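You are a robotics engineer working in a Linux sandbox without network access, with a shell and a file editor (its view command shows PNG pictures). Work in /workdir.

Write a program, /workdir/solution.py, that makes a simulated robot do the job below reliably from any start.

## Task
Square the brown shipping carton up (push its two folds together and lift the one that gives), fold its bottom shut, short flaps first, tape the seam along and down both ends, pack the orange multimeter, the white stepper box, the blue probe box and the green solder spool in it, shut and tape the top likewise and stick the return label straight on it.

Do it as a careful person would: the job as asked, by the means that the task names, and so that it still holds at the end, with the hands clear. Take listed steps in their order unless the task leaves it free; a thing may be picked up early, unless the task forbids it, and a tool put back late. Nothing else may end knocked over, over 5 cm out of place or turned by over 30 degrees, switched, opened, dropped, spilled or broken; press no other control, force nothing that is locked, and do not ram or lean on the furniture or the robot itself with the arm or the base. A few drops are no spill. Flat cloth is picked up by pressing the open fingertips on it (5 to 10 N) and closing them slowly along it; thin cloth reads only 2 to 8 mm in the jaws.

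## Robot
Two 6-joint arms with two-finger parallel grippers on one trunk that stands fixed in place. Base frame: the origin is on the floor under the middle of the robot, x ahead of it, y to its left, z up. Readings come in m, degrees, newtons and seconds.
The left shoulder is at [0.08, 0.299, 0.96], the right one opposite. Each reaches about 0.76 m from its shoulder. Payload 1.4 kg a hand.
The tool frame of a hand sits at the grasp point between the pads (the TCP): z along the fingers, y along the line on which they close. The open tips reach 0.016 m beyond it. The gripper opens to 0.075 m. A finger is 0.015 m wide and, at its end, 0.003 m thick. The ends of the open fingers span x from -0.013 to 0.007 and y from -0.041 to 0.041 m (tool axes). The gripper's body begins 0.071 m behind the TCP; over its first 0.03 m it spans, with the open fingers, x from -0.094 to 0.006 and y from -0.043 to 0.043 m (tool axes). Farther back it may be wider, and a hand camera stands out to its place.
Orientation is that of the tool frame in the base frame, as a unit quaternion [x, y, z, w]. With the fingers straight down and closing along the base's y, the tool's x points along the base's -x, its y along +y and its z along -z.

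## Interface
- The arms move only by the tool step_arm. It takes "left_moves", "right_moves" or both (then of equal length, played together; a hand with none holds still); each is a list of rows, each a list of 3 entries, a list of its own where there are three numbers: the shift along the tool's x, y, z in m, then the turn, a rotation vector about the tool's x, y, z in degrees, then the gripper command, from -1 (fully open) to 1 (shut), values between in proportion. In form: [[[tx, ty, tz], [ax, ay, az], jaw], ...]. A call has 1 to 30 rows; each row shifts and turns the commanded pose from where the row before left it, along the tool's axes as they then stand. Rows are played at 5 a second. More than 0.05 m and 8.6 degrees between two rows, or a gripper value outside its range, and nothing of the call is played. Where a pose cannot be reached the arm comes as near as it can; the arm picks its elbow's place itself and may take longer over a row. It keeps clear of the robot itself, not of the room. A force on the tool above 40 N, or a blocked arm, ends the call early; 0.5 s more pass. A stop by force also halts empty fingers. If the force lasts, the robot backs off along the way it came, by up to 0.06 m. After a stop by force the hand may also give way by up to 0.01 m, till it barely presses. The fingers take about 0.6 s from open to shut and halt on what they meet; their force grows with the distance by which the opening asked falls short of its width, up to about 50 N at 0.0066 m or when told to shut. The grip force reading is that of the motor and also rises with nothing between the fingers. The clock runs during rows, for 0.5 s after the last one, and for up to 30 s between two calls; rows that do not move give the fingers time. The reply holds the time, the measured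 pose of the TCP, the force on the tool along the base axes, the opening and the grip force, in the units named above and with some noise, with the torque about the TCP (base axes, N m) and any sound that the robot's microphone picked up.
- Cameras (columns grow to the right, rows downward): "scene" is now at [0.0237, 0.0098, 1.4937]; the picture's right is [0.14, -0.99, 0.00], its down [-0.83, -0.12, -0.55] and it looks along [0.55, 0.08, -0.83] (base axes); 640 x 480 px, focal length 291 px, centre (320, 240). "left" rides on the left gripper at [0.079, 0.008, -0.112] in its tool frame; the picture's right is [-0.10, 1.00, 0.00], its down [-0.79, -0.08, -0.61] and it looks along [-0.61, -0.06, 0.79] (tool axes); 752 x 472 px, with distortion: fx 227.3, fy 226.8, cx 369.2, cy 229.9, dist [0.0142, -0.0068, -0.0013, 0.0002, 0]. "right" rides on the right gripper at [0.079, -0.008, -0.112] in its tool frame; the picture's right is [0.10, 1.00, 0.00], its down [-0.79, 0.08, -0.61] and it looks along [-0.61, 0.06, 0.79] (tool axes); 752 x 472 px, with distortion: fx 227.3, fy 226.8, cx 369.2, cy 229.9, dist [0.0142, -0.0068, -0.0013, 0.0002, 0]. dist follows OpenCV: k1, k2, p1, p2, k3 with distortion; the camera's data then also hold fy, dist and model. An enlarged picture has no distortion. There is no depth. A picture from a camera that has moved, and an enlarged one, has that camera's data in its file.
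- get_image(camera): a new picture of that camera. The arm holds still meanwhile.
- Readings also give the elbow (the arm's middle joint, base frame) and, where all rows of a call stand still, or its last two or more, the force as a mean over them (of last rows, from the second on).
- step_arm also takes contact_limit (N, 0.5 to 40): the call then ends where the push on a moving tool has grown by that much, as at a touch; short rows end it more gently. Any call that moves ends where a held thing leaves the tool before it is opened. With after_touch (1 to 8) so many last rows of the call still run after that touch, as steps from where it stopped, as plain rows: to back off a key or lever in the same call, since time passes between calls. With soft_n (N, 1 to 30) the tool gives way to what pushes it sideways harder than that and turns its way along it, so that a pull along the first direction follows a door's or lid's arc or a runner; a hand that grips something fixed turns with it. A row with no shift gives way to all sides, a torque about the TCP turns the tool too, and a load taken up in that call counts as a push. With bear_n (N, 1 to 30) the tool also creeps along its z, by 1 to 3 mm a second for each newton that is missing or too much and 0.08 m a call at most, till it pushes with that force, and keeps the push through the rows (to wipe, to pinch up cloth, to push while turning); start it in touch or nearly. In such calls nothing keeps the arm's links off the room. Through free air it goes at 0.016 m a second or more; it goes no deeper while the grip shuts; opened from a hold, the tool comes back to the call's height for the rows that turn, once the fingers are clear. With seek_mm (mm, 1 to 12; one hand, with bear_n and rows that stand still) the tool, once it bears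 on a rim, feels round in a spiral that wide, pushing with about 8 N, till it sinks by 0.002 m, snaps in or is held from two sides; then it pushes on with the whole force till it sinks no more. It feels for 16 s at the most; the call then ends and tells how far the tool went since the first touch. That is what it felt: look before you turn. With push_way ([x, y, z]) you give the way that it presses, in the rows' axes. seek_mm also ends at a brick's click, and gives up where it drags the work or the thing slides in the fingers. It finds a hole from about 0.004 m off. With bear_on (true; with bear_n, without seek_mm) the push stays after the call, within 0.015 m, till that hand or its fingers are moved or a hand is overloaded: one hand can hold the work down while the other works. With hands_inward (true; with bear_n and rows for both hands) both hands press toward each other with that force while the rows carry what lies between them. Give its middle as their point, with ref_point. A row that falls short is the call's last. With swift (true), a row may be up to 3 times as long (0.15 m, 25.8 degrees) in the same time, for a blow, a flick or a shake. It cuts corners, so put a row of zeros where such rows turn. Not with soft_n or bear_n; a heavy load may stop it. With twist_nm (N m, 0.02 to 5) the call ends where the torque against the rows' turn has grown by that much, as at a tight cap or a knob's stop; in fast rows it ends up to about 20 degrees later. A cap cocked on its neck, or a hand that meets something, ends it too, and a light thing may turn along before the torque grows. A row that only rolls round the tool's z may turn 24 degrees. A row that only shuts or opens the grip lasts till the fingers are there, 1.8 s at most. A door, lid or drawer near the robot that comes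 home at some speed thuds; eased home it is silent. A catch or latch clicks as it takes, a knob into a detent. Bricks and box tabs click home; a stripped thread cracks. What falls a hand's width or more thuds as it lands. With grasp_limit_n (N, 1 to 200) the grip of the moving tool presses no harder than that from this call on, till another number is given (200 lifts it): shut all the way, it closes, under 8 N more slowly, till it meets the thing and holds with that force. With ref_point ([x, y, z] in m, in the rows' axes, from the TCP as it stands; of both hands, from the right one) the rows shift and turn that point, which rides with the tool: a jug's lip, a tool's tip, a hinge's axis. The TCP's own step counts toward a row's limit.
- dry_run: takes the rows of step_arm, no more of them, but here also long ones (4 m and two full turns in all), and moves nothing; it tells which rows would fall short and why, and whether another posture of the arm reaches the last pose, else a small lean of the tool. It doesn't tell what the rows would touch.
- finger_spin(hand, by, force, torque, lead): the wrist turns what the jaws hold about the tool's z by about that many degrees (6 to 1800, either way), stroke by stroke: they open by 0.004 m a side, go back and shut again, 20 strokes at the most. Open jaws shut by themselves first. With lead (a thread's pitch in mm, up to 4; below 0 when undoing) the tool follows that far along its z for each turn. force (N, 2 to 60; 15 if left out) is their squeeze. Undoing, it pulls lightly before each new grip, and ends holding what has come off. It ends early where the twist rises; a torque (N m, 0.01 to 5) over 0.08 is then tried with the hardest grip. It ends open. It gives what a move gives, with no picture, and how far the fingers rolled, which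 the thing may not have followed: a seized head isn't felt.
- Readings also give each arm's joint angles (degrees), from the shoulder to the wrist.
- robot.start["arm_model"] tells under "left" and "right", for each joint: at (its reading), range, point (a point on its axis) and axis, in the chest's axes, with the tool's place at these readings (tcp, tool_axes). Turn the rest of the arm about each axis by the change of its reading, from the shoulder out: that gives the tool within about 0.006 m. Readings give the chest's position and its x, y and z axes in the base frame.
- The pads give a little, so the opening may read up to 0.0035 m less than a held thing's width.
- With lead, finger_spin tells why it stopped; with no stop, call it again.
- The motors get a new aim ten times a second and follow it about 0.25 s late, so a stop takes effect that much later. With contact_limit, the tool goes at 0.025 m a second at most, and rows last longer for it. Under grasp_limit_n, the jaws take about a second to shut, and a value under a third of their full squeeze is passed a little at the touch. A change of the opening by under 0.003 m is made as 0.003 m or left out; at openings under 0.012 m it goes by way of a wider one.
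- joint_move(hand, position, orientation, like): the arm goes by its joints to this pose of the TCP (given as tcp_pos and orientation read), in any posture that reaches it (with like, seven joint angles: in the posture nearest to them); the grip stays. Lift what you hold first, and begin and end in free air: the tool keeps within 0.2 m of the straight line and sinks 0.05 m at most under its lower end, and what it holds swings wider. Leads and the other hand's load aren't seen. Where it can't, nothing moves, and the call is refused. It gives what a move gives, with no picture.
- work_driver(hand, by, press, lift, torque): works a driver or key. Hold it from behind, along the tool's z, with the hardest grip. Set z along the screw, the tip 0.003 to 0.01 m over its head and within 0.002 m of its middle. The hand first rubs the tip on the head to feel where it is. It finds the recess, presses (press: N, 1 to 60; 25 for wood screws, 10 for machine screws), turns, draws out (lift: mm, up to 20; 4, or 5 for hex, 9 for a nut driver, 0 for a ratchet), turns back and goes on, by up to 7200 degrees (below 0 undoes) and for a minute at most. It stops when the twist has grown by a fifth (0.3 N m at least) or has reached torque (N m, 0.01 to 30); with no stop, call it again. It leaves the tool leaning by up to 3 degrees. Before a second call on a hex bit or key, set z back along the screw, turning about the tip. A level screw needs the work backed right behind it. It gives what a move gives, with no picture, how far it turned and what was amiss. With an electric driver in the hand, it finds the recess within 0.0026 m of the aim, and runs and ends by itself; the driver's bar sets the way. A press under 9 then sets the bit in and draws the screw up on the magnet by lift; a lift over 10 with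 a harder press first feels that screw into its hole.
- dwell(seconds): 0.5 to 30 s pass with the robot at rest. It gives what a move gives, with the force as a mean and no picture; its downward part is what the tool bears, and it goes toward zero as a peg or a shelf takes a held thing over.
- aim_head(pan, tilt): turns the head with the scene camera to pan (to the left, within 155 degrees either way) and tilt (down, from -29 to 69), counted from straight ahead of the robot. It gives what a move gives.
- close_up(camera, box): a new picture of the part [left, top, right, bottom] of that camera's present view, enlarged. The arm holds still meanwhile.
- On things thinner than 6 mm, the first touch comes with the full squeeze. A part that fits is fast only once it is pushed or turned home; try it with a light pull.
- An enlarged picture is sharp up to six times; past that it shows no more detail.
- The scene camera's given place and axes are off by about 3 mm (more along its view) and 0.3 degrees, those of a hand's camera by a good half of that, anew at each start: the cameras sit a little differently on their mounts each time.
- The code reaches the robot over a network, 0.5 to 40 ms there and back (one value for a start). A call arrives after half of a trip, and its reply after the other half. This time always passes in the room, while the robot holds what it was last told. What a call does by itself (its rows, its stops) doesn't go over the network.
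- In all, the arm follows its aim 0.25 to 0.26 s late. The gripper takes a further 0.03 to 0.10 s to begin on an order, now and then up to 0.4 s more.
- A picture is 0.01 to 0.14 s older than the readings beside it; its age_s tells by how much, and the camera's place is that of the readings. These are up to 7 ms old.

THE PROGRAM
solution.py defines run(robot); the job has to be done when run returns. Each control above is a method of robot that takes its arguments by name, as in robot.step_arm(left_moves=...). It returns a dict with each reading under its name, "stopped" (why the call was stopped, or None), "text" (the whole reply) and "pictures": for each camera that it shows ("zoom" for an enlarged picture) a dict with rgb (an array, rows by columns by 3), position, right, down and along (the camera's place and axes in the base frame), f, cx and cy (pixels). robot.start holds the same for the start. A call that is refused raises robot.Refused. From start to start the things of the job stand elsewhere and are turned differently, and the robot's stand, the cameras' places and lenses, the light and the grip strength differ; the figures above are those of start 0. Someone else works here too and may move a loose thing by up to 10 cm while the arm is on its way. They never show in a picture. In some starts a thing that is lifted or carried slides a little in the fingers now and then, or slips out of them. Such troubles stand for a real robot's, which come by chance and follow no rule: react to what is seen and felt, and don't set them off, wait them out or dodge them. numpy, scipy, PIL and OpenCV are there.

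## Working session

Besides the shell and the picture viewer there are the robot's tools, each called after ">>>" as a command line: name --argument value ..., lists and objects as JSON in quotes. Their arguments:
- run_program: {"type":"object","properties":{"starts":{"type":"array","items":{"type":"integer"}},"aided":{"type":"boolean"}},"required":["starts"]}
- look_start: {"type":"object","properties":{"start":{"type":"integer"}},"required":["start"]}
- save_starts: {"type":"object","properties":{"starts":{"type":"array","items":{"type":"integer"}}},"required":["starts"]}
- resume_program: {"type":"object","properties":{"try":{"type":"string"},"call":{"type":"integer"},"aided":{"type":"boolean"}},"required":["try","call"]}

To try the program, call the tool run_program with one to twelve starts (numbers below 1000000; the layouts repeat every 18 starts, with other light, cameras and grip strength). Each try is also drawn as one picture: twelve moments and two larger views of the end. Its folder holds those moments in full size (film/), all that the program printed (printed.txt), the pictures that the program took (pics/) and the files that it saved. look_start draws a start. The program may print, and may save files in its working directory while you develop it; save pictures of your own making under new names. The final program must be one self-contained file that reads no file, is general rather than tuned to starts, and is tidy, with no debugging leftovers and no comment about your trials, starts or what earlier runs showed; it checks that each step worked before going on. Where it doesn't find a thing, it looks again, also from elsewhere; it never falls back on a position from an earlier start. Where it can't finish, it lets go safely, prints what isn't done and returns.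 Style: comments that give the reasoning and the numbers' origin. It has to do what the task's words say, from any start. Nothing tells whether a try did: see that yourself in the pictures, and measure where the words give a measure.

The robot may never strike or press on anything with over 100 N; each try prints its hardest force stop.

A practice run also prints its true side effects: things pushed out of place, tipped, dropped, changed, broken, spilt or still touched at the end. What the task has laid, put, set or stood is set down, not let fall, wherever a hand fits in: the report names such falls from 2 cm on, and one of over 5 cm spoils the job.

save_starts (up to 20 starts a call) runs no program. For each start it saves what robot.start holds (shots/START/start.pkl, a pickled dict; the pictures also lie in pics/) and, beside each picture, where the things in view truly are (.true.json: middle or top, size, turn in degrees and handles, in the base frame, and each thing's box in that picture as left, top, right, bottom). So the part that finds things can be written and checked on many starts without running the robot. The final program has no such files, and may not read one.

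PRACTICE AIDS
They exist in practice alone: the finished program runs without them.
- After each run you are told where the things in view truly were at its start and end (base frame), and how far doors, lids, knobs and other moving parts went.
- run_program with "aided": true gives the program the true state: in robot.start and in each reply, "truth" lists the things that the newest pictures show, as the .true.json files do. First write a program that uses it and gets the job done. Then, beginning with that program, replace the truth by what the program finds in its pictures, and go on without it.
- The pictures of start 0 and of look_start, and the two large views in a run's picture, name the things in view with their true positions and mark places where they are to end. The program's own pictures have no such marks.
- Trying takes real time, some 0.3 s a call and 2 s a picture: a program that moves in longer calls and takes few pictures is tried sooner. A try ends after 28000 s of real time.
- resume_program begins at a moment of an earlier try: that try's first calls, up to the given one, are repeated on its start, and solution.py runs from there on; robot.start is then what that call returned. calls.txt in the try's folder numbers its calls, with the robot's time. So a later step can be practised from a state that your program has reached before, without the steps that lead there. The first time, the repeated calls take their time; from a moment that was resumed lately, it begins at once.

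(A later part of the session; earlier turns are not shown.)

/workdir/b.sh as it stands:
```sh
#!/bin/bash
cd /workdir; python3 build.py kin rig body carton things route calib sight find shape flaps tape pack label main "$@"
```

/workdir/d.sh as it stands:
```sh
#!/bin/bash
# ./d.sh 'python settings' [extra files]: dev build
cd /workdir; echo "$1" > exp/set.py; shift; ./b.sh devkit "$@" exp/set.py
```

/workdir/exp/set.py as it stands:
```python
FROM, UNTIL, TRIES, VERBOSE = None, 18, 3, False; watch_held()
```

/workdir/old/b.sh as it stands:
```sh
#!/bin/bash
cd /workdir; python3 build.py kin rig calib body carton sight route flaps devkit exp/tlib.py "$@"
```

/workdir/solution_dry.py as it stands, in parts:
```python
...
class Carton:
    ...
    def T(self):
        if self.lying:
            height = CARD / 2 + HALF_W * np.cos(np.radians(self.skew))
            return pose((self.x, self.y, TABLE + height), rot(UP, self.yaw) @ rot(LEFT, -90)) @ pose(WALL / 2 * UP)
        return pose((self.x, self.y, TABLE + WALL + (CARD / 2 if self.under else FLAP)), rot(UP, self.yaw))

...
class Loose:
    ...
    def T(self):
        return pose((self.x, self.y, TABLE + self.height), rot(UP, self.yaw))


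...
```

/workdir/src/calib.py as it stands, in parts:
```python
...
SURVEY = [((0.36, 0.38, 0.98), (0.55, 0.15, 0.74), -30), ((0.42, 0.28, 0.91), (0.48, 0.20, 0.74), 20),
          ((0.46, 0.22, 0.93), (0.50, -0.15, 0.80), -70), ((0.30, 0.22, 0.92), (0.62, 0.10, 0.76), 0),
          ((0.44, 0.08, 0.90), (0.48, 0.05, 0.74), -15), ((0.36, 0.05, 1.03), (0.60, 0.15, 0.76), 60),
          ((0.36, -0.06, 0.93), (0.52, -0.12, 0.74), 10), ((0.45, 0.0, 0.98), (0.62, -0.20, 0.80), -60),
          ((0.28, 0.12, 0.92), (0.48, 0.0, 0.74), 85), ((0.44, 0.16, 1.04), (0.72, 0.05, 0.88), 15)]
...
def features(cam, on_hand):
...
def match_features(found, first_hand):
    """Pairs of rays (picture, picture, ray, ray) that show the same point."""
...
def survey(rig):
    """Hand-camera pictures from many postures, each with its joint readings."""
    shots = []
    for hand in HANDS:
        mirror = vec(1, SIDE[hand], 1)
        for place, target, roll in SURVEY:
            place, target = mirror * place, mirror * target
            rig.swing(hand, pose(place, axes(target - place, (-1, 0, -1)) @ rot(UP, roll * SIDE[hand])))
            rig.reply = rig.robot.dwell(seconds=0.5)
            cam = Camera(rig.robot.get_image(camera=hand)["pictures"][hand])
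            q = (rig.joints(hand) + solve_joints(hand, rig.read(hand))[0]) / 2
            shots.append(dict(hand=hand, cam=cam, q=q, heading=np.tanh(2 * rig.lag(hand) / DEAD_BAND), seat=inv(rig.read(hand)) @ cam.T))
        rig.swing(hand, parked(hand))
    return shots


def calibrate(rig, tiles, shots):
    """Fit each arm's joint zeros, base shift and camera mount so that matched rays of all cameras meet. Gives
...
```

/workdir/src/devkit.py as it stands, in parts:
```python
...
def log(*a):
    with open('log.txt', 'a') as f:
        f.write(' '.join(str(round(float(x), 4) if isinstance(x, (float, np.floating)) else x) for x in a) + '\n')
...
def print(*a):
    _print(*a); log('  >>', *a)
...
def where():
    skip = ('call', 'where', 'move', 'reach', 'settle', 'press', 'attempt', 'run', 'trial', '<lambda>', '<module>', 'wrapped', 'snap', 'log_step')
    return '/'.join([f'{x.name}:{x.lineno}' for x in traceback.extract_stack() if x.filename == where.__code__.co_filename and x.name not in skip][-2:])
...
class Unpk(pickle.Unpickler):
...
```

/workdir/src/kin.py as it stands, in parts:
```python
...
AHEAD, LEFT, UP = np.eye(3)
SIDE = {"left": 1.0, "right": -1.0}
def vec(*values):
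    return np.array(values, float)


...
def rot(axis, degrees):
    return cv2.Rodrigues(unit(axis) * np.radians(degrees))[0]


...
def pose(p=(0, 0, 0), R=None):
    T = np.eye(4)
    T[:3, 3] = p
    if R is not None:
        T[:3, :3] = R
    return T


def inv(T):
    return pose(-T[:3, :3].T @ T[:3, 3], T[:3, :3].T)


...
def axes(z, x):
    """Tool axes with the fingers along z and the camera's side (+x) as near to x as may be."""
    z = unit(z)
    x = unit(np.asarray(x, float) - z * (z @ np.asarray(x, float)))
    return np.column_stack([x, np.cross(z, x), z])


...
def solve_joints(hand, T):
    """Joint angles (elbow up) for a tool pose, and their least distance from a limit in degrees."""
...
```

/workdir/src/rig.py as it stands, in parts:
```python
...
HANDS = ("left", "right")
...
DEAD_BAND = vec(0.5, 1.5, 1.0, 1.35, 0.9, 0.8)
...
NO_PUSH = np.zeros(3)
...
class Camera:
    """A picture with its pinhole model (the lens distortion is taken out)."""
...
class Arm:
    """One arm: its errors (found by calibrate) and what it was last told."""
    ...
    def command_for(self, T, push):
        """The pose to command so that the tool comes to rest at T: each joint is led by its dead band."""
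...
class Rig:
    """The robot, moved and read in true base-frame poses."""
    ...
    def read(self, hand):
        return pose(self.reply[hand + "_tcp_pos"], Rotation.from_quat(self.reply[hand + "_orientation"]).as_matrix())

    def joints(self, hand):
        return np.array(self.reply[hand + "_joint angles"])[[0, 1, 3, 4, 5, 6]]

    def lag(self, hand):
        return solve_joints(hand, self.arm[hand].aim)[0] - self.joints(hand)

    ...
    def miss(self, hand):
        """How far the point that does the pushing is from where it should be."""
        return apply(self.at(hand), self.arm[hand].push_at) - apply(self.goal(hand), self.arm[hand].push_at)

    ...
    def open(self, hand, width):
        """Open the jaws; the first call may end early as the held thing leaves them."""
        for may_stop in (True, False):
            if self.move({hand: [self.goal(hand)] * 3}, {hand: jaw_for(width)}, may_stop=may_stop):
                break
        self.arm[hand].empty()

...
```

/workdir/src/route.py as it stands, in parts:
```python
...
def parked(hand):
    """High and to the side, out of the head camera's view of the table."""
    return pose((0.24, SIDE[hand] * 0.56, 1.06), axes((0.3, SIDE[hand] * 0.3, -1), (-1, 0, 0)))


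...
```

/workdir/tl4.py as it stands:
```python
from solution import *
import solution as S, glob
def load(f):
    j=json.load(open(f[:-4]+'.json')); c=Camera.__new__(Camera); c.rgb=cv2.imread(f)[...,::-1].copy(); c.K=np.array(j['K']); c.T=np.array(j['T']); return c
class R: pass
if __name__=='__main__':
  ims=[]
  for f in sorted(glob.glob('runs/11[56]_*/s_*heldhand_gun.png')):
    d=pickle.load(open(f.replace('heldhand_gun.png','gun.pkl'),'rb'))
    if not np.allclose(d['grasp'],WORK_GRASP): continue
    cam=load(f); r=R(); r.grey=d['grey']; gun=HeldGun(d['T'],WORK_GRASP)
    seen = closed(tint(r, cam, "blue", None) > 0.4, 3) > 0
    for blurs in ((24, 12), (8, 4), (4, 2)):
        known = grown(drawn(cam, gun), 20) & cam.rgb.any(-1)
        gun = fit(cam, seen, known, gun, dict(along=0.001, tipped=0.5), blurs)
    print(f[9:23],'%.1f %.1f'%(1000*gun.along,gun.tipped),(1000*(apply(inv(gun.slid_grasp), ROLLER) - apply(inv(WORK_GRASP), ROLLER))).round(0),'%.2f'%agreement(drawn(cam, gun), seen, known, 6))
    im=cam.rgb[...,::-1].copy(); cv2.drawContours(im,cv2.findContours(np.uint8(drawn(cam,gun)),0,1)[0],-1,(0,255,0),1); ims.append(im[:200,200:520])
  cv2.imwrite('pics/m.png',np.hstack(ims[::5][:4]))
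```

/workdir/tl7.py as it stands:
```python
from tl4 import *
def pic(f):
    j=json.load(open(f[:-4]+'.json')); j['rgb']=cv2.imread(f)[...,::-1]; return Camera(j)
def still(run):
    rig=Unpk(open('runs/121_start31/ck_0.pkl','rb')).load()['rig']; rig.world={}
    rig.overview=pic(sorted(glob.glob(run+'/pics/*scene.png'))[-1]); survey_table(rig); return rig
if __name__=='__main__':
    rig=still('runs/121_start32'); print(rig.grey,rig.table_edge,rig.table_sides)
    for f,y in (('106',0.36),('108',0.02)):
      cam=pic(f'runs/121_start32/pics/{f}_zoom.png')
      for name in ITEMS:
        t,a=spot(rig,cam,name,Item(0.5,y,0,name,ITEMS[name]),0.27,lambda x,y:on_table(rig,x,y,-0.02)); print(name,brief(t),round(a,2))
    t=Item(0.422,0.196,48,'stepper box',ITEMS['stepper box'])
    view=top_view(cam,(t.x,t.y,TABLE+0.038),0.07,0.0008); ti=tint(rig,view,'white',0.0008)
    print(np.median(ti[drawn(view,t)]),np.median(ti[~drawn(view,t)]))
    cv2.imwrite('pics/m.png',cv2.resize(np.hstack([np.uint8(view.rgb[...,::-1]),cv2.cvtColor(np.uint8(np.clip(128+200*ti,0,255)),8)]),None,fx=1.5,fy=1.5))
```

View /workdir/pics/m.png

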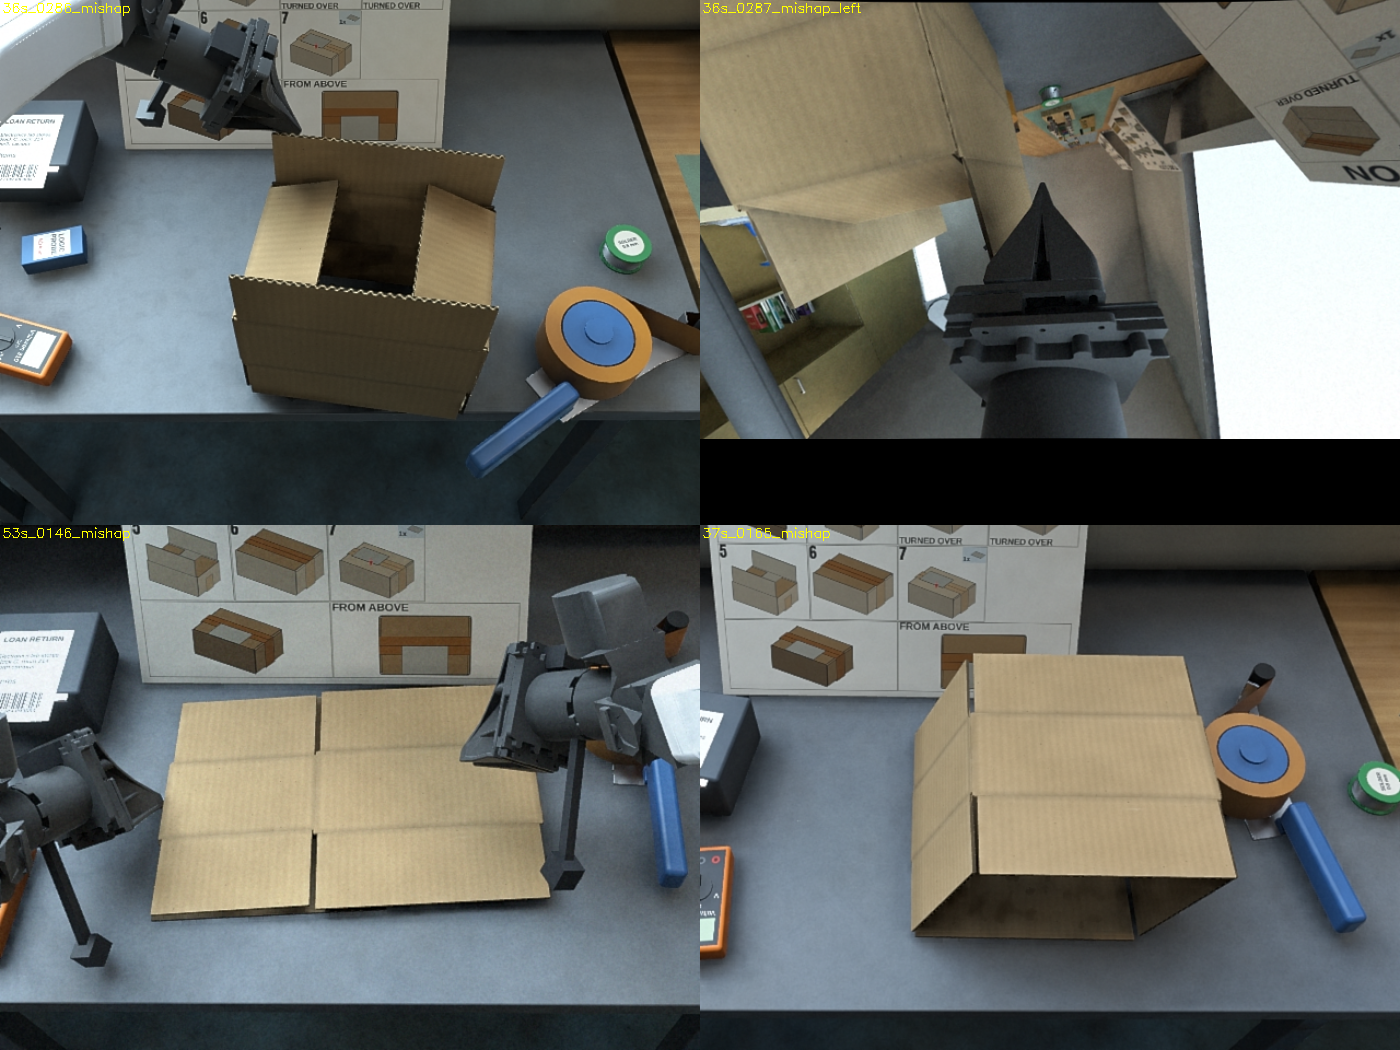

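```bash
cd /workdir && paste <(sed -n '1,24p' runs/121_start31/calls.txt) <(sed -n '1,24p' runs/126_start36/calls.txt) <(sed -n '1,24p' runs/126_start50/calls.txt); cat runs/126_start36/pics/010_left.json | tr -d ' \n' | cut -c1-700
```

```text
1 1.1 s joint_move	1 1.1 s joint_move	1 1.5 s joint_move
2 3.1 s joint_move	2 2.9 s joint_move	2 3.2 s joint_move
3 4.2 s aim_head	3 4.0 s aim_head	3 4.3 s aim_head
4 4.3 s get_image	4 4.0 s get_image	4 4.3 s get_image
5 4.3 s close_up	5 4.0 s close_up	5 4.3 s close_up
6 4.4 s close_up	6 4.0 s close_up	6 4.3 s close_up
7 4.4 s close_up	7 4.1 s close_up	7 4.4 s close_up
8 5.5 s joint_move	8 5.1 s joint_move	8 5.4 s joint_move
9 6.5 s dwell	9 6.1 s dwell	9 6.4 s dwell
10 6.5 s get_image	10 6.1 s get_image	10 6.4 s get_image
11 7.7 s joint_move	11 7.2 s joint_move	11 7.5 s joint_move
12 8.7 s dwell	12 8.2 s dwell	12 8.6 s dwell
13 8.8 s get_image	13 8.2 s get_image	13 8.6 s get_image
14 9.9 s joint_move	14 9.3 s joint_move	14 9.7 s joint_move
15 10.9 s dwell	15 10.3 s dwell	15 10.7 s dwell
16 11.0 s get_image	16 10.3 s get_image	16 10.7 s get_image
17 12.9 s joint_move	17 12.3 s joint_move	17 12.7 s joint_move
18 14.0 s dwell	18 13.3 s dwell	18 13.7 s dwell
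19 14.0 s get_image	19 13.3 s get_image	19 13.7 s get_image
20 15.8 s joint_move	20 15.0 s joint_move	20 15.4 s joint_move
21 16.8 s dwell	21 16.0 s dwell	21 16.4 s dwell
22 16.9 s get_image	22 16.0 s get_image	22 16.4 s get_image
23 18.0 s joint_move	23 17.1 s joint_move	23 17.5 s joint_move
24 19.0 s dwell	24 18.1 s dwell	24 18.5 s dwell
{"position":[0.2369,0.424,1.013],"right":[0.0666,0.743,-0.666],"down":[0.4057,0.5896,0.6983],"along":[0.9116,-0.3167,-0.2621],"f":227.3,"cx":369.2,"cy":229.9,"fy":226.8,"dist":[0.0142,-0.0068,-0.0013,0.0002,0],"model":"radial","age_s":0.05}
```

```bash
cd /workdir && for r in 121_start31 121_start33 126_start36 126_start37 126_start50 126_start53; do echo $r $(sed -n '76,80p' runs/$r/calls.txt | tr '\n' ' '); done
cat > tc1.py <<'EOF'
from tl7 import *
import sys, builtins, solution as S
P=builtins.print
def replay(run):
    hands={h:sorted(glob.glob(f'runs/{run}/pics/0[0-7]?_{h}.png'))[1:11] for h in HANDS}
    tiles=[pic(f) for f in sorted(glob.glob(f'runs/{run}/pics/00[5-7]_zoom.png'))]
    rig=Unpk(open(f'runs/{run}/ck_0.pkl','rb')).load()['rig']; done={h:(rig.arm[h].zero,rig.arm[h].base) for h in HANDS}
    shots=[]
    for h in HANDS:
        # seat from the start picture
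        arm=Arm(h,parked(h)); arm.aim=arm.command_for(parked(h),NO_PUSH); mirror=vec(1,SIDE[h],1)
        for f,(place,target,roll) in zip(hands[h],SURVEY):
            place,target=mirror*place,mirror*target
            arm.trim=np.zeros(6); aim=arm.command_for(pose(place,axes(target-place,(-1,0,-1))@rot(UP,roll*SIDE[h])),NO_PUSH)
            cam=pic(f); seat=SEAT[h]; q=solve_joints(h,cam.T@inv(seat))[0]; lag=solve_joints(h,aim)[0]-q
            shots.append(dict(hand=h,cam=cam,q=q,heading=np.tanh(2*lag/DEAD_BAND),seat=seat,lag=lag))
    return rig,tiles,shots,done
st=pickle.load(open(sorted(glob.glob('shots/*/start.pkl'))[0],'rb'))
SEAT={h:inv(pose(st[h+'_tcp_pos'],Rotation.from_quat(st[h+'_orientation']).as_matrix()))@Camera(st['pictures'][h]).T for h in HANDS}
if __name__=='__main__':
  for run in sys.argv[1:]:
    rig,tiles,shots,done=replay(run)
    found=[features(c,False) for c in tiles]+[features(s['cam'],True) for s in shots]
    i,j,a,b=match_features(found,3)
    grp=lambda k: np.where(k<3,0,np.where(k<13,1,2))
    P(run,'pairs',{(u,v):int(((grp(i)==u)&(grp(j)==v)).sum()) for u in range(3) for v in range(u,3) if v},'feat',np.mean([len(f[0]) for f in found if f]).round())
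    e=calibrate(rig,tiles,shots)
    P('  err %.2f'%e,*[f"{h[0]} z{rig.arm[h].zero.round(1)} b{(1000*rig.arm[h].base).round()}/{(1000*done[h][1]).round()}" for h in HANDS])
EOF
python3 tc1.py 121_start31 121_start33 126_start36 126_start37 126_start50 126_start53
```

```text
121_start31 76 77.5 s close_up 77 78.8 s close_up 78 80.3 s close_up 79 81.7 s close_up 80 84.1 s close_up
121_start33 76 75.9 s close_up 77 77.3 s close_up 78 78.7 s close_up 79 80.0 s close_up 80 82.8 s close_up
126_start36 76 74.5 s close_up 77 75.6 s close_up 78 76.9 s close_up 79 78.0 s close_up 80 80.2 s close_up
126_start37 76 76.7 s close_up 77 77.9 s close_up 78 79.1 s close_up 79 80.2 s close_up 80 82.4 s close_up
126_start50 76 76.8 s close_up 77 78.0 s close_up 78 79.1 s close_up 79 80.3 s close_up 80 82.4 s close_up
126_start53 76 74.9 s close_up 77 76.1 s close_up 78 77.2 s close_up 79 78.3 s close_up 80 80.5 s close_up
121_start31 pairs {(0, 1): 1077, (0, 2): 669, (1, 1): 1529, (1, 2): 1788, (2, 2): 1299} feat 827.0
  err 0.27 l z[-0.2  1.   0.1 -0.2 -1.7  4.3] b[-4.  4.  3.]/[-4.  4.  2.] r z[ 0.   0.8  0.3  1.1 -0.  -0.6] b[ 2. -3.  4.]/[ 2. -2.  3.]
121_start33 pairs {(0, 1): 1281, (0, 2): 841, (1, 1): 1574, (1, 2): 1501, (2, 2): 1169} feat 856.0
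  err 0.22 l z[ 0.6  0.4 -0.   0.2  1.4 -1.5] b[ -1.  -1. -10.]/[-1. -1. -9.] r z[ 0.2  1.1  0.2 -1.   0.8 -0.1] b[-6. -1. -1.]/[-7. -1. -0.]
126_start36 pairs {(0, 1): 1054, (0, 2): 1074, (1, 1): 926, (1, 2): 1345, (2, 2): 1564} feat 879.0
  err 0.27 l z[-0.2  0.1  0.7  4.5 -0.2 -1.3] b[19.  2. -5.]/[20.  2. -6.] r z[ 0.7  0.8  0.4  0.3  1.4 -1.7] b[4. 5. 3.]/[5. 5. 2.]
126_start37 pairs {(0, 1): 1362, (0, 2): 1191, (1, 1): 1339, (1, 2): 1795, (2, 2): 1570} feat 741.0
  err 0.28 l z[ 0.3  1.1  0.5  0.4  0.5 -0.6] b[-0.  3.  1.]/[-0.  3. -1.] r z[-0.2  0.6  1.   2.5  0.3 -3.6] b[ 8. 10. -3.]/[ 8. 10. -5.]
126_start50 pairs {(0, 1): 1227, (0, 2): 1313, (1, 1): 1323, (1, 2): 1972, (2, 2): 1582} feat 793.0
  err 0.30 l z[ 0.5 -0.2  0.3  7.   0.   5.3] b[ 22.   2. -17.]/[ 21.   2. -18.] r z[ 0.4  1.4  0.1 -1.7 -0.5  4.8] b[ -9. -14.   9.]/[-11. -13.   7.]
126_start53 pairs {(0, 1): 1585, (0, 2): 1200, (1, 1): 1689, (1, 2): 2495, (2, 2): 1431} feat 831.0
  err 0.23 l z[ 0.2  0.7 -1.1 -0.5 -0.2 -0.8] b[-1. -3. -5.]/[-2. -3. -3.] r z[-0.   0.5  0.7  1.8  0.4 -1.9] b[15. -2. -0.]/[14. -2.  1.]
```

```bash
cd /workdir && cat > exp/one.py <<'EOF'
_jp = joint_path
def joint_path(arm, postures):
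    p = _jp(arm, postures); LAST[id(p)] = (p, postures); return p
LAST = {}
_mv = Rig.move
def mv(self, paths, *a, **k):
    ok = _mv(self, paths, *a, **k)
    w = where()
    for h in paths:
        if 'travel' in w or 'pinch' in w:
            ps = LAST.get(id(paths[h]))
            log('  ', w, self.robot.n, h[0], 'miss', (1000*self.miss(h)).round(), 'lag', self.lag(h).round(1), 'q', self.joints(h).round(), *([np.round(q) for q in ps[1][1:3]] if ps else []))
    return ok
Rig.move = mv
EOF
./d.sh 'FROM, UNTIL, TRIES, VERBOSE = ("126_start36","4"), 4, 1, False' exp/one.py; grep -n "JOINT_LOW\b.*=\|JOINT_HIGH\b.*=" src/kin.py
```

```text
76:JOINT_LOW = vec(-148, -88, 2, -88, 2, -118)
77:JOINT_HIGH = vec(173, 118, 175, 88, 178, 118)
```

>>> resume_program --try "126_start36" --call 241 --aided true

```text
start 36: the program ran to its end; ended at 617 s after 46 calls; force stops 0; side effects: none; picture: runs/127_start36/film.png
truly, at the start (base frame, m): brown shipping carton middle [0.487, 0.125, 0.742], turned -90.0 degrees; orange multimeter middle [0.372, 0.333, 0.755], turned 164.0 degrees; brown shipping carton inside top [0.447, 0.125, 0.818], turned -90.0 degrees; white stepper box middle [0.362, 0.445, 0.759], turned -40.0 degrees; blue probe box middle [0.495, 0.316, 0.752], turned -167.0 degrees; green solder spool middle [0.492, -0.36, 0.754], turned -75.0 degrees; return label middle [0.597, 0.36, 0.815], turned -90.0 degrees; brown shipping carton back bottom flap middle [0.403, -0.025, 0.751], turned to 0.0 degrees (shut 90.0, open 0.0); white sleeve middle [0.399, 0.586, 0.762], turned 90.0 degrees; white sleeve middle [0.399, 0.612, 0.762], turned 90.0 degrees; white sleeve middle [0.399, 0.638, 0.762], turned 90.0 degrees; white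 sleeve middle [0.399, 0.664, 0.762], turned 90.0 degrees; ball castor middle [0.444, 0.625, 0.765], turned -90.0 degrees; red thumb nut middle [0.358, 0.734, 0.746], turned -90.0 degrees; brown shipping carton front bottom flap middle [0.403, 0.125, 0.742], turned to 0.0 degrees (shut 90.0, open 0.0); brown shipping carton back wall middle [0.487, -0.025, 0.751], turned to 178.0 degrees (shut 90.0, open 0.0)
truly, at the end (base frame, m): brown shipping carton middle [0.317, -0.044, 0.861], turned -96.0 degrees; orange multimeter middle [0.372, 0.333, 0.755], turned 164.0 degrees; brown shipping carton inside top [0.393, -0.053, 0.901], turned -96.0 degrees; blue probe box middle [0.495, 0.316, 0.752], turned -167.0 degrees; green solder spool middle [0.492, -0.36, 0.754], turned -75.0 degrees; return label middle [0.597, 0.36, 0.815], turned -90.0 degrees; brown shipping carton back bottom flap middle [0.469, -0.069, 0.945], turned to -1.2 degrees (shut 90.0, open 0.0); brown shipping carton left bottom flap middle [0.399, 0.02, 0.918], turned to 67.2 degrees (shut 90.0, open 0.0); brown shipping carton left wall middle [0.405, 0.055, 0.861], turned to 86.8 degrees (shut 90.0, open 0.0); brown shipping carton back wall middle [0.468, -0.069, 0.861], turned to 93.2 degrees (shut 90.0, open 0.0); brown shipping carton left top flap middle [0.405, 0.055, 0.782], turned to 0.0 degrees (shut 90.0, open 0.0); brown shipping carton back top flap middle [0.468, -0.069, 0.778], turned to 1.0 degrees (shut 90.0, open 0.0); brown shipping carton right bottom flap middle [0.386, -0.133, 0.918], turned to 66.8 degrees (shut 90.0, open 0.0); brown shipping carton front bottom flap middle [0.316, -0.044, 0.945], turned to -1.4 degrees (shut 90.0, open 0.0); brown shipping carton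 right wall middle [0.38, -0.168, 0.861], turned to 86.8 degrees (shut 90.0, open 0.0); carton leaflet middle [0.753, 0.05, 0.873], turned -90.0 degrees
truly, parts that move: brown shipping carton back bottom flap turns from 90 (shut) to 0 (open) degrees: 0 at the start, -11 to 1.5 on the way, -1.2 at the end; brown shipping carton front bottom flap turns from 90 (shut) to 0 (open) degrees: 0 at the start, -1.8 to 1.3 on the way, -1.4 at the end; brown shipping carton back wall turns from 90 (shut) to 0 (open) degrees: 178 at the start, 45 to 178 on the way, 93.2 at the end; brown shipping carton left bottom flap turns from 90 (shut) to 0 (open) degrees: 0 at the start, -0.7 to 129 on the way, 67.2 at the end; brown shipping carton left wall turns from 90 (shut) to 0 (open) degrees: 2 at the start, 2 to 135 on the way, 86.8 at the end; brown shipping carton back top flap turns from 90 (shut) to 0 (open) degrees: 0 at the start, -0.2 to 9.6 on the way, 1 at the end; brown shipping carton left top flap turns from 90 (shut) to 0 (open) degrees: 0 at the start, 0 to 0 on the way, 0 at the end; brown shipping carton front top flap turns from 90 (shut) to 0 (open) degrees: 0 at the start, 0 to 1.6 on the way, 1 at the end
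mishap: the left hand has missed its flap
```

```bash
cd /workdir && cat runs/127_start36/log.txt | sed 's/\. / /g; s/  */ /g; s/\.\]/]/g' | cut -c1-190
```

```text
== 4 fold the bottom's short flaps [call 241 t 468]
 travel:747/mv:2551 245 l miss [ 26 -22 -39] lag [-2.2 -4.3 -2.3 17.1 -0.7 -5.9] q [ 6 21 104 32 28 91] [-53 -7 93 66 87 -54] [ 3 16 101 51 28 84]
 travel:747/mv:2551 247 l miss [ 25 -17 -45] lag [ -3.9 4.1 -17.9 17.5 3.7 -7.3] q [-50 -12 110 50 84 -47] [ 3 16 101 51 28 84] [-53 -7 93 66 87 -54]
 travel:747/mv:2551 249 l miss [ 24 -21 -41] lag [-1.9 -4.8 -2.3 16.5 -1.1 -4.7] q [ 8 20 106 28 29 95] [-53 -7 93 66 87 -54] [ 6 14 103 46 29 89]
 travel:747/mv:2551 251 l miss [ 27 -16 -43] lag [ -4 3.7 -17 16.9 3.7 -7.5] q [-50 -12 109 50 84 -47] [ 6 14 103 46 29 89] [-53 -7 93 66 87 -54]
 travel:747/mv:2551 253 l miss [ 25 -20 -40] lag [-1.6 -5 -1.9 15.7 -1.6 -4.1] q [ 11 20 108 23 30 99] [-53 -7 93 66 87 -54] [ 8 13 105 41 29 94]
 travel:747/mv:2551 264 l miss [ 24 -16 -43] lag [ -4 3.5 -17.1 17 3.5 -7.4] q [-50 -12 109 50 84 -47] [ 20 12 102 41 47 104] [-53 -7 93 66 87 -54]
 travel:747/mv:2551 266 r miss [10 0 -3] lag [ 0.5 -0.4 1.9 0.4 -0.4 0.1] q [ -1 14 106 51 26 86] [-52 -5 92 68 86 -52] [ -2 12 107 53 27 85]
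 travel:747/mv:2551 277 r miss [ 8 3 -4] lag [-1.7 -1.7 -2.2 2.8 1.1 -3 ] q [-51 -5 93 67 86 -49] [ 10 11 103 49 44 98] [-52 -5 92 68 86 -52]
 travel:747/mv:2551 279 l miss [ 43 -27 -19] lag [-1.4 -2.8 -0.5 14.2 -1.1 -4.9] q [ 12 40 67 47 29 -75] [-53 -7 93 66 87 -54] [ 10 36 68 63 29 -79]
 pinch:1305/mv:2551 281 l miss [ 36 -24 -19] lag [-0.6 -7 4.1 9.2 0.2 -2 ] q [ 17 40 74 33 31 -64]
 pinch:1305/mv:2551 282 l miss [ 19 -14 -19] lag [-1.8 -7.4 2.5 14.2 -1.3 -4.7] q [ 17 37 78 34 31 -64]
 pinch:1305/mv:2551 283 l miss [33 -6 -2] lag [-1.4 -6.6 -0.6 13.7 -1.4 -4.1] q [ 16 36 77 34 30 -66]
 pinch:1305/mv:2551 284 l miss [ 24 -20 -2] lag [-1.1 -6.7 1.4 13.6 -1.4 -4.2] q [ 17 37 76 34 30 -66]
 >> mishap: the left hand has missed its flap
 at mishap [285] l: p[0.516 0.034 0.946] miss[ 21 -19.5 -2.7] F[ 2 -1 -2] w0.0 r: p[ 0.246 -0.558 1.059] miss[ 6 1.8 -0.8] F[ 1 0 -3] w0.0
 [0.317, -0.044, 0.861] y-96 t90 LB=67 LW=87 RB=67 
```

```bash
cd /workdir && python3 - <<'EOF'
from tl4 import *
for r in ('126_start36','126_start37','126_start50','126_start53'):
  for k in range(1,5):
    try: rig=Unpk(open(f'runs/{r}/ck_{k}.pkl','rb')).load()['rig']
    except: continue
    print(r[-2:],k,*[f"{h[0]} {rig.lag(h).round()}" for h in HANDS])
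EOF
sed -n '/^def drag_flat/,/^def tip_over/p' src/shape.py
```

```text
36 1 l [-0. -1.  0.  1. -1. -1.] r [-1. -1. -1.  2. -1. -1.]
36 2 l [-0. -1. -1.  1.  1. -0.] r [-1. -1. -2.  2.  0. -2.]
36 3 l [ -4.   3. -17.  14.   3.  -5.] r [-1. -1. -1.  1.  0. -1.]
36 4 l [ -4.   3. -17.  15.   3.  -5.] r [-1. -2. -2.  3. -0. -2.]
37 1 l [-0. -1.  1. -1. -1. -1.] r [-0. -1. -1.  1. -1. -1.]
50 1 l [-0. -1. -1.  1. -1. -1.] r [-0. -1. -1.  1. -1. -1.]
50 2 l [-0. -2. -1.  1.  1. -1.] r [-0. -1.  1.  1.  1. -1.]
50 3 l [ -1.   3. -15.  13.   6.  -4.] r [-0. -0.  0.  1.  1. -1.]
50 4 l [ -0.   4. -16.  14.   6.  -4.] r [-0. -1. -2.  2. -1. -1.]
53 1 l [-0. -1.  0.  1. -1. -1.] r [-1. -1.  1.  1. -1. -1.]
def drag_flat(rig):
    """Pull the flat carton into place under the edges of the open pads, which grip it better than the table does."""
    def fingers(box, hand, lean, tilt, z=0.0):
        frame = pose((box.x, box.y, TABLE + 3 * CARD + z), rot(UP, box.yaw))
        return leaning(frame @ pose(R=rot(UP, 90)), apply(frame, (-0.02, 0.03 * SIDE[hand], 0)), lean, SIDE[hand] * tilt, own=vec(0.004, 0, 0.016))

    for _ in range(3):
        box, place = rig.world["carton"], flat_place(rig)
        if same_place(box, replace(box, **place), 0.012):
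            break
        ways = [(0.2 * abs(lean - 25) + 0.5 * tilt, hand, [fingers(b, hand, lean, tilt) for b in (box, replace(box, **place))], (hand, lean, tilt))
                for hand, lean, tilt in product(HANDS, (15, 25, 35), (0,))]
        style = best_way(rig, ways, MAX_OPENING, skip=("carton", "table"))
        need(style, "no hand reaches the flat carton")
        hand = style[0]
        box = hover(rig, lambda box: {hand: (fingers(box, *style, 0.05), MAX_OPENING)})
        rig.reach({hand: fingers(box, *style, 0.012)})
        rig.move({hand: [fingers(box, *style)] * 3}, speed=0.005, push={hand: -6 * UP})
        # Friction takes some 3 N, by which the soft arm would fall short.
        shift = vec(place["x"] - box.x, place["y"] - box.y, 0)
        pull = 3 * shift / max(0.02, np.linalg.norm(shift)) - 6 * UP
        rig.move({hand: [fingers(between(box, place, share), *style) for share in (0.1, 0.4, 0.7, 1, 1)]}, speed=0.008, turn=3, push={hand: [pull] * 5})
        rig.press({hand: -2 * UP})
        lift_off(rig, hand, 0.05 * UP)
        note(rig, **place)
        park(rig, hand)
        see_carton(rig, "skew", otherwise=box)


def square_up(rig):
    box = see_carton(rig, "skew")
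    if abs(box.skew) < 12:
        return
    if box.skew < -80:
        drag_flat(rig)
        box = rig.world["carton"]
    risen = max(0.0, 90 + box.skew)
    start = {"left": vec(0.106, 0.003), "right": vec(-0.2615, 0.0095) if risen < 8 else vec(*fold_arc(risen))}

    def tips(box, style, out, up):
        return {h: at_fold(seat(box), h, style[h], *(start[h] + (SIDE[h] * out, up))) for h in HANDS}

    def squeeze(force, left_down, right_down):
        return {"left": S[:3, :3] @ vec(0, -force, -left_down), "right": S[:3, :3] @ vec(0, force, -right_down)}

    box = hover(rig, lambda box: {h: (T, PRY_OPENING * (h == "right")) for h, T in tips(box, fold_styles(rig, box), 0.012, 0.05).items()})
    S, style = seat(box), fold_styles(rig, box)
    for hand in HANDS:
        rig.arm[hand].push_at = FOLD_TIP[hand]
    rig.reach(tips(box, style, 0.01, 0.015), speed=0.015)
    rig.reach(tips(box, style, 0.008, 0.004))
    rig.move({h: [T] * 3 for h, T in tips(box, style, 0.008, 0).items()}, push=squeeze(0, 2, 2))
    seated = tips(box, style, 0, 0)
    rig.move(seated, speed=0.003, push=squeeze(3, 2, 2), may_stop=True)
    # The fingertip snaps into the groove at about 5 N, which may set off a force stop. The flat creases then hold
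    # until the squeeze is some 15 N with the fold lifted by a centimetre.
    for force, lift in ((5, 0), (6.5, 0), (8, 0), (8, 1), (11, 1), (13, 1), (15, 1), (17, 1), (19, 1)):
        if apply(inv(S) @ rig.at("right"), FOLD_TIP["right"])[2] < 0.022:
            rig.move({"left": [seated["left"]] * 4, "right": [shifted(seated["right"], 0.012 * lift * UP)] * 4}, push=squeeze(force, 6, 2 - 2 * lift), may_stop=True)
    # The squeeze has shifted the carton a little: the left fingertips tell where its fold is now.
    S = S @ pose((apply(inv(S) @ rig.at("left"), FOLD_TIP["left"])[1] - 0.1015) * LEFT)

    def swing_wall(angles, forces, left=None, bear=0.0, down=0.0):
        # The push leads from the rising fold to the anchored one, so that the carton is neither lifted nor dragged.
        leads = [force * unit((0, 0.22 + 0.15 * np.cos(a), -0.15 * np.sin(a))) for a, force in zip(np.radians(angles), forces)]
        paths = {"right": [at_fold(S, "right", style["right"], *fold_arc(a)) for a in angles]}
        if left is not None:
            paths["left"] = [at_fold(S, "left", style["left"], *left)] * len(angles)
        rig.move(paths, speed=0.008, push={"right": [S[:3, :3] @ lead - down * UP for lead in leads],
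                                           "left": [S[:3, :3] @ vec(0, -0.7 * lead[1], -bear) for lead in leads]})

    for angles in ((12, 12, 20, 20, 30), (45, 60, 75, 90, 90)):
        angles = np.maximum(angles, risen)
        swing_wall(angles, np.interp(angles, (12, 20, 30, 45, 60, 75), (16, 13, 9, 7, 5, 4)), (0.1005, 0.003), bear=6)
        note(rig, skew=angles[-1] - 90.0)
        note(rig, **dict(zip("xy", apply(S, HALF_W * np.sin(np.radians(angles[-1] - 90)) * LEFT))))
        need(see_carton(rig, "skew").skew + 90 > angles[-1] - 15, "the carton has not opened")
    # The creases spring back by some 55 degrees, so they are bent as far past square. To have room for that, the carton
    # first goes to the right end of the patch that it lay on.
    swing_wall([90] * 2, [3] * 2, (0.1035, 0.003))
    swing_wall([90] * 2, [3] * 2, (0.1025, 0.015))
    S = S @ pose(-0.11 * LEFT)
    swing_wall([90] * 2, [3] * 2, (0.1005, 0.015))
    swing_wall([92] * 2, [2] * 2, down=5)
    rig.move({"left": [at_fold(S, "left", style["left"], *p) for p in ((0.12, 0.035), (0.21, 0.14))]}, push={"left": NO_PUSH})
    swing_wall((105, 120, 135, 146, 146, 146), [2] * 6, down=4)
    swing_wall((130, 115, 100, 85, 70), [0] * 5)
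    rig.move({"right": shifted(rig.goal("right"), S[:3, :3] @ vec(0, -0.03, 0.06))})
    note(rig, x=S[0, 3], y=S[1, 3], skew=-6.0)
    park(rig, *HANDS)
    need(abs(see_carton(rig, "skew").skew) < 12, "the carton has not stayed square")


def raising(box, place, hand, lean, pitch):
    """The grasp on the upper long flap of the lying carton, and the path that stands it up with that end on top.
    The hand comes pitched down a little; as its jaws shut, the carton tips by as much on its far edge."""
    def own(pitch):
        return inv(middle(box)) @ leaning(box.T, box.on_flap("far", 0, 0.045, 0, SIDE[hand] * (lean - 25) / 1000), SIDE[hand] * lean, pitch, 90 - 90 * SIDE[hand])

    depth = WALL / 2 + (CARD / 2 if box.under else FLAP)
    edge = apply(middle(box), (-HALF_W - CARD / 2, 0, -depth))
    x, y, _ = edge + rot(box.way(y=1), pitch) @ (middle(box)[:3, 3] - edge)
    path = [tumbled(between(replace(box, x=x, y=y), place, min(1, 1.3 * share)), (pitch - 90) * (1 - share), depth,
                    0.025 * abs(np.sin(np.pi * share)) ** 0.6) @ own(0) for share in np.linspace(0, 1, 9)]
    grasp = shifted(middle(box) @ own(pitch), -0.003 * UP)
    return [shifted(grasp, box.way(0.012, 0.03 * SIDE[hand], 0.04)), grasp] + path


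def stand_up(rig):
    box = see_carton(rig, "skew", otherwise=replace(rig.world["carton"], lying=False))
    if not box.lying:
        return
    place = work_place(rig, -0.015, 0.03, 0.0)
    ways = [(abs(pitch - 15) + 0.1 * abs(lean - 40), hand, raising(box, place, hand, lean, pitch), (hand, lean, pitch))
            for hand, lean, pitch in product(HANDS, (25, 35, 45, 55, 62), (10, 15, 20, 25))]
    way = best_way(rig, ways, 0.05, skip=("carton",))
    need(way, "no hand can raise the carton where it lies")
    hand = way[0]
    box = pinch(rig, hand, lambda box: raising(box, place, *way)[1], (0.012, 0.03 * SIDE[hand], 0.04), 0.05)
    rig.move({hand: raising(box, place, *way)[2:]}, speed=0.01, turn=4)
    rig.settle(hand)
    let_go(rig, hand, note(rig, lying=False, **place).way(0, 0.02 * SIDE[hand], 0.06))
    park(rig, hand)
    need(not see_carton(rig, "skew", otherwise=replace(box, **place)).lying, "the carton has not stood up")


def clasp(rig, spot, pitches, places):
    """Squeeze the carton with 8 N at a spot (x, z from its middle) of both end walls, and take its middle through the
    places(carton). Each open hand, pitched by the first of the pitches that suits it, straddles an edge, so that it
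    bears with its outer pad, which grips where the backs of the fingers would slide."""
    pads = {hand: vec(-0.0015, SIDE[hand] * MAX_OPENING / 2, 0.016) for hand in HANDS}

    def own(hand, pitch, out):
        R = rot(LEFT, pitch) @ rot(UP, -SIDE[hand] * 36) @ axes(AHEAD, -UP)
        return pose(vec(spot[0], 0, spot[1]) + rot(LEFT, pitch) @ vec(-0.4 * out, SIDE[hand] * (HALF_L + CARD / 2 + out), 0) - R @ pads[hand], R)

    def both(C, out):
        return {hand: C @ own(hand, pitch[hand], out) for hand in HANDS}

    pitch = {hand: best_way(rig, [(cost, hand, [C @ own(hand, angle, 0) for C in places(rig.world["carton"])], angle) for cost, angle in enumerate(pitches)],
                            MAX_OPENING, skip=("carton",)) for hand in HANDS}
    need(all(pitch.values()), "the hands cannot clasp the carton")
    box = hover(rig, lambda box: {h: (shifted(T, 0.06 * UP), MAX_OPENING) for h, T in both(middle(box), 0.03).items()})
    path = places(box)
    for hand in HANDS:
        rig.arm[hand].push_at = pads[hand]
    rig.reach({h: [T, both(middle(box), 0.012)[h]] for h, T in both(middle(box), 0.025).items()}, speed=0.02)
    rig.move(both(middle(box), 0), speed=0.004)
    rig.press({h: -SIDE[h] * box.way(y=8) for h in HANDS}, 4)
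    rig.move({h: [both(C, 0)[h] for C in path] for h in HANDS}, speed=0.008, turn=3, push={h: [-SIDE[h] * 8 * C[:3, 1] for C in path] for h in HANDS})
    rig.press(dict.fromkeys(HANDS, NO_PUSH), 4)
    rig.move(both(path[-1], 0.025), speed=0.008)
    rig.move({h: shifted(T, 0.08 * UP) for h, T in both(path[-1], 0.035).items()})


def swivel(rig, place):
    """Turn the shut carton on the table, and then shift it."""
    def places(box):
        turned = [replace(box, yaw=yaw) for yaw in np.linspace(box.yaw, place["yaw"], 6)]
        return [middle(b) for b in turned + [replace(box, **place)]]

    clasp(rig, (0.024 - HALF_W, 0.022), (60, 40, 30, 22), places)
    note(rig, **place)
    park(rig, *HANDS)
    return see_carton(rig)


def in_taping_place(rig, within):
    return same_place(rig.world["carton"], Carton(**taping_place(rig)), within, 300 * within)


def bring_back(rig, within):
    """Put a carton that has no upright flap to be held by back in its place, should it have been moved."""
    see_carton(rig, "far", "near")
    if not in_taping_place(rig, within):
        swivel(rig, taping_place(rig))
        need(in_taping_place(rig, within), "the carton is not back in its place")


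def tip_over(rig):
```

```bash
cd /workdir && cat > exp/one.py <<'EOF'
_mv = Rig.move
def mv(self, paths, *a, **k):
    ok = _mv(self, paths, *a, **k)
    for h in paths:
        log('  ', where()[:24], self.robot.n, h[0], 'miss', (1000*self.miss(h)).round(), 'lag', self.lag(h).round(), 'q', self.joints(h).round(), 'aim', solve_joints(h, self.arm[h].aim)[0].round(), 
           [l[:200] for l in self.reply['text'].split('\n') if not l.startswith(('left', 'right', 't:', 'chest', 'head', 'truth')) and len(l) < 400][:3])
    return ok
Rig.move = mv
EOF
./d.sh 'FROM, UNTIL, TRIES, VERBOSE = ("126_start50","2"), 2, 1, False' exp/one.py; grep "== 2" runs/126_start50/log.txt
```

```text
== 2 stand it up, bottom on top [call 200 t 369]
```

>>> resume_program --try "126_start50" --call 200 --aided false

```text
start 50: the program ran to its end; ended at 424 s after 22 calls; force stops 0; side effects: none; picture: runs/128_start50/film.png
truly, at the start (base frame, m): brown shipping carton middle [0.487, -0.029, 0.742], turned -80.0 degrees; orange multimeter middle [0.541, 0.323, 0.755], turned 102.0 degrees; brown shipping carton inside top [0.448, -0.036, 0.818], turned -80.0 degrees; white stepper box middle [0.422, 0.196, 0.759], turned 138.0 degrees; blue probe box middle [0.529, 0.183, 0.752], turned 104.0 degrees; green solder spool middle [0.523, -0.552, 0.754], turned -2.0 degrees; return label middle [0.657, 0.189, 0.815], turned -89.0 degrees; brown shipping carton front bottom flap middle [0.405, -0.044, 0.742], turned to 0.0 degrees (shut 90.0, open 0.0); brown shipping carton left bottom flap middle [0.402, -0.008, 0.748], turned to 0.0 degrees (shut 90.0, open 0.0); brown shipping carton back bottom flap middle [0.431, -0.191, 0.751], turned to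 0.0 degrees (shut 90.0, open 0.0); brown shipping carton left wall middle [0.481, 0.006, 0.748], turned to 2.0 degrees (shut 90.0, open 0.0); brown shipping carton back wall middle [0.514, -0.176, 0.751], turned to 178.0 degrees (shut 90.0, open 0.0); white sleeve middle [0.449, 0.436, 0.762], turned 90.0 degrees; white sleeve middle [0.449, 0.462, 0.762], turned 90.0 degrees; brown shipping carton left top flap middle [0.56, 0.02, 0.748], turned to 0.0 degrees (shut 90.0, open 0.0); brown shipping carton front top flap middle [0.57, -0.014, 0.742], turned to 0.0 degrees (shut 90.0, open 0.0)
truly, at the end (base frame, m): brown shipping carton middle [0.395, 0.032, 0.861], turned -91.0 degrees; orange multimeter middle [0.541, 0.323, 0.755], turned 102.0 degrees; brown shipping carton inside top [0.471, 0.03, 0.901], turned -91.0 degrees; white stepper box middle [0.422, 0.196, 0.759], turned 138.0 degrees; blue probe box middle [0.529, 0.183, 0.752], turned 104.0 degrees; green solder spool middle [0.523, -0.552, 0.754], turned -2.0 degrees; return label middle [0.657, 0.189, 0.815], turned -89.0 degrees; red thumb nut middle [0.408, 0.584, 0.746], turned -90.0 degrees; white sleeve middle [0.449, 0.514, 0.762], turned 90.0 degrees; red thumb nut middle [0.408, 0.64, 0.746], turned -90.0 degrees; white sleeve middle [0.449, 0.488, 0.762], turned 90.0 degrees; white sleeve middle [0.449, 0.462, 0.762], turned 90.0 degrees; red thumb nut middle [0.459, 0.584, 0.746], turned -90.0 degrees; white sleeve middle [0.449, 0.436, 0.762], turned 90.0 degrees; red thumb nut middle [0.459, 0.64, 0.746], turned -90.0 degrees; ball castor middle [0.494, 0.475, 0.765], turned -90.0 degrees
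truly, parts that move: brown shipping carton front bottom flap turns from 90 (shut) to 0 (open) degrees: 0 at the start, 0 to 0.2 on the way, 0.2 at the end; brown shipping carton left bottom flap turns from 90 (shut) to 0 (open) degrees: 0 at the start, 0 to 2.1 on the way, 1.3 at the end; brown shipping carton back bottom flap turns from 90 (shut) to 0 (open) degrees: 0 at the start, -11.6 to 0.6 on the way, 0.6 at the end; brown shipping carton left wall turns from 90 (shut) to 0 (open) degrees: 2 at the start, 2 to 135 on the way, 78.2 at the end; brown shipping carton back wall turns from 90 (shut) to 0 (open) degrees: 178 at the start, 45 to 178 on the way, 101.8 at the end; brown shipping carton left top flap turns from 90 (shut) to 0 (open) degrees: 0 at the start, 0 to 0 on the way, 0 at the end; brown shipping carton front top flap turns from 90 (shut) to 0 (open) degrees: 0 at the start, 0 to 0.3 on the way, 0.3 at the end; brown shipping carton back top flap turns from 90 (shut) to 0 (open) degrees: 0 at the start, 0 to 0 on the way, 0 at the end
```

```bash
cd /workdir && cat runs/128_start50/log.txt | sed 's/\. / /g; s/  */ /g; s/\.\]/]/g' | cut -c1-330
```

```text
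== 2 stand it up, bottom on top [call 200 t 369]
 travel:747/mv:2548 205 l miss [-2 -1 -4] lag [ 0 1 1 -2 1 -1] q [ 70 30 136 -69 125 -77] aim [ 71 31 136 -71 126 -78] []
 pinch:1305/mv:2548 207 l miss [1 2 2] lag [-0 2 -2 1 -1 -1] q [ 64 36 126 -68 120 -78] aim [ 64 38 125 -66 119 -79] []
 pinch:1305/mv:2548 208 l miss [2 1 0] lag [ 0 2 -1 1 -1 -1] q [ 64 37 126 -68 120 -79] aim [ 65 39 124 -66 119 -80] []
 pinch:1305/mv:2548 209 l miss [2 1 1] lag [ 1 2 -1 -1 1 1] q [ 65 37 126 -68 120 -79] aim [ 65 39 124 -69 121 -78] []
 pinch:1305/mv:2548 210 l miss [ 0 1 -0] lag [ 1 2 1 -1 1 1] q [ 65 37 126 -68 120 -78] aim [ 65 39 127 -69 121 -77] []
 shut:403/mv:2548 211 l miss [ 2 -3 16] lag [1 2 1 3 0 2] q [ 65 37 126 -72 120 -80] aim [ 65 39 127 -69 121 -77] []
 stand_up:1510/mv:2548 213 l miss [2 3 3] lag [-0 2 -1 1 -1 -0] q [ 22 45 49 57 49 -64] aim [ 22 46 48 58 48 -65] []
 stand_up:1511/mv:2548 214 l miss [3 3 3] lag [ 1 1 -0 1 1 1] q [ 22 46 48 57 49 -64] aim [ 23 47 48 58 50 -63] []
 stand_up:1511/mv:2548 215 l miss [3 2 3] lag [ 1 -2 1 -1 1 1] q [ 23 45 48 57 49 -64] aim [ 24 44 50 56 50 -63] []
 stand_up:1511/mv:2548 216 l miss [2 1 2] lag [ 1 -1 1 -1 1 1] q [ 23 45 50 56 49 -64] aim [ 24 43 51 55 51 -63] []
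 let_go:1311/mv:2548 217 l miss [2 1 3] lag [ 1 -1 1 -1 1 1] q [ 23 45 50 56 49 -64] aim [ 24 43 51 55 51 -63] []
 open:409/mv:2548 218 l miss [-0 -3 2] lag [ 1 -1 1 -0 1 1] q [ 23 44 50 56 49 -64] aim [ 24 43 51 55 51 -63] []
 let_go:1313/mv:2548 219 l miss [26 -5 17] lag [ 0 2 -0 7 -1 -0] q [ 20 50 24 70 48 -67] aim [ 20 52 24 78 48 -67] []
 travel:747/mv:2548 220 l miss [ 32 -16 -73] lag [ -2 3 -21 21 8 -7] q [-53 -11 114 42 79 -53] aim [-54 -8 93 63 88 -59] []
 see 221 stand_up:1514/see_carton:2430 (0.448 0.000 0.0) sk-4.4 f0 n0 -> (0.464 0.010 -0.9) sk-11.6 f0 n0 | 
 (0.464 0.010 -0.9) sk-11.6 f0 n0 | 
== end [call 222 t 423]
```

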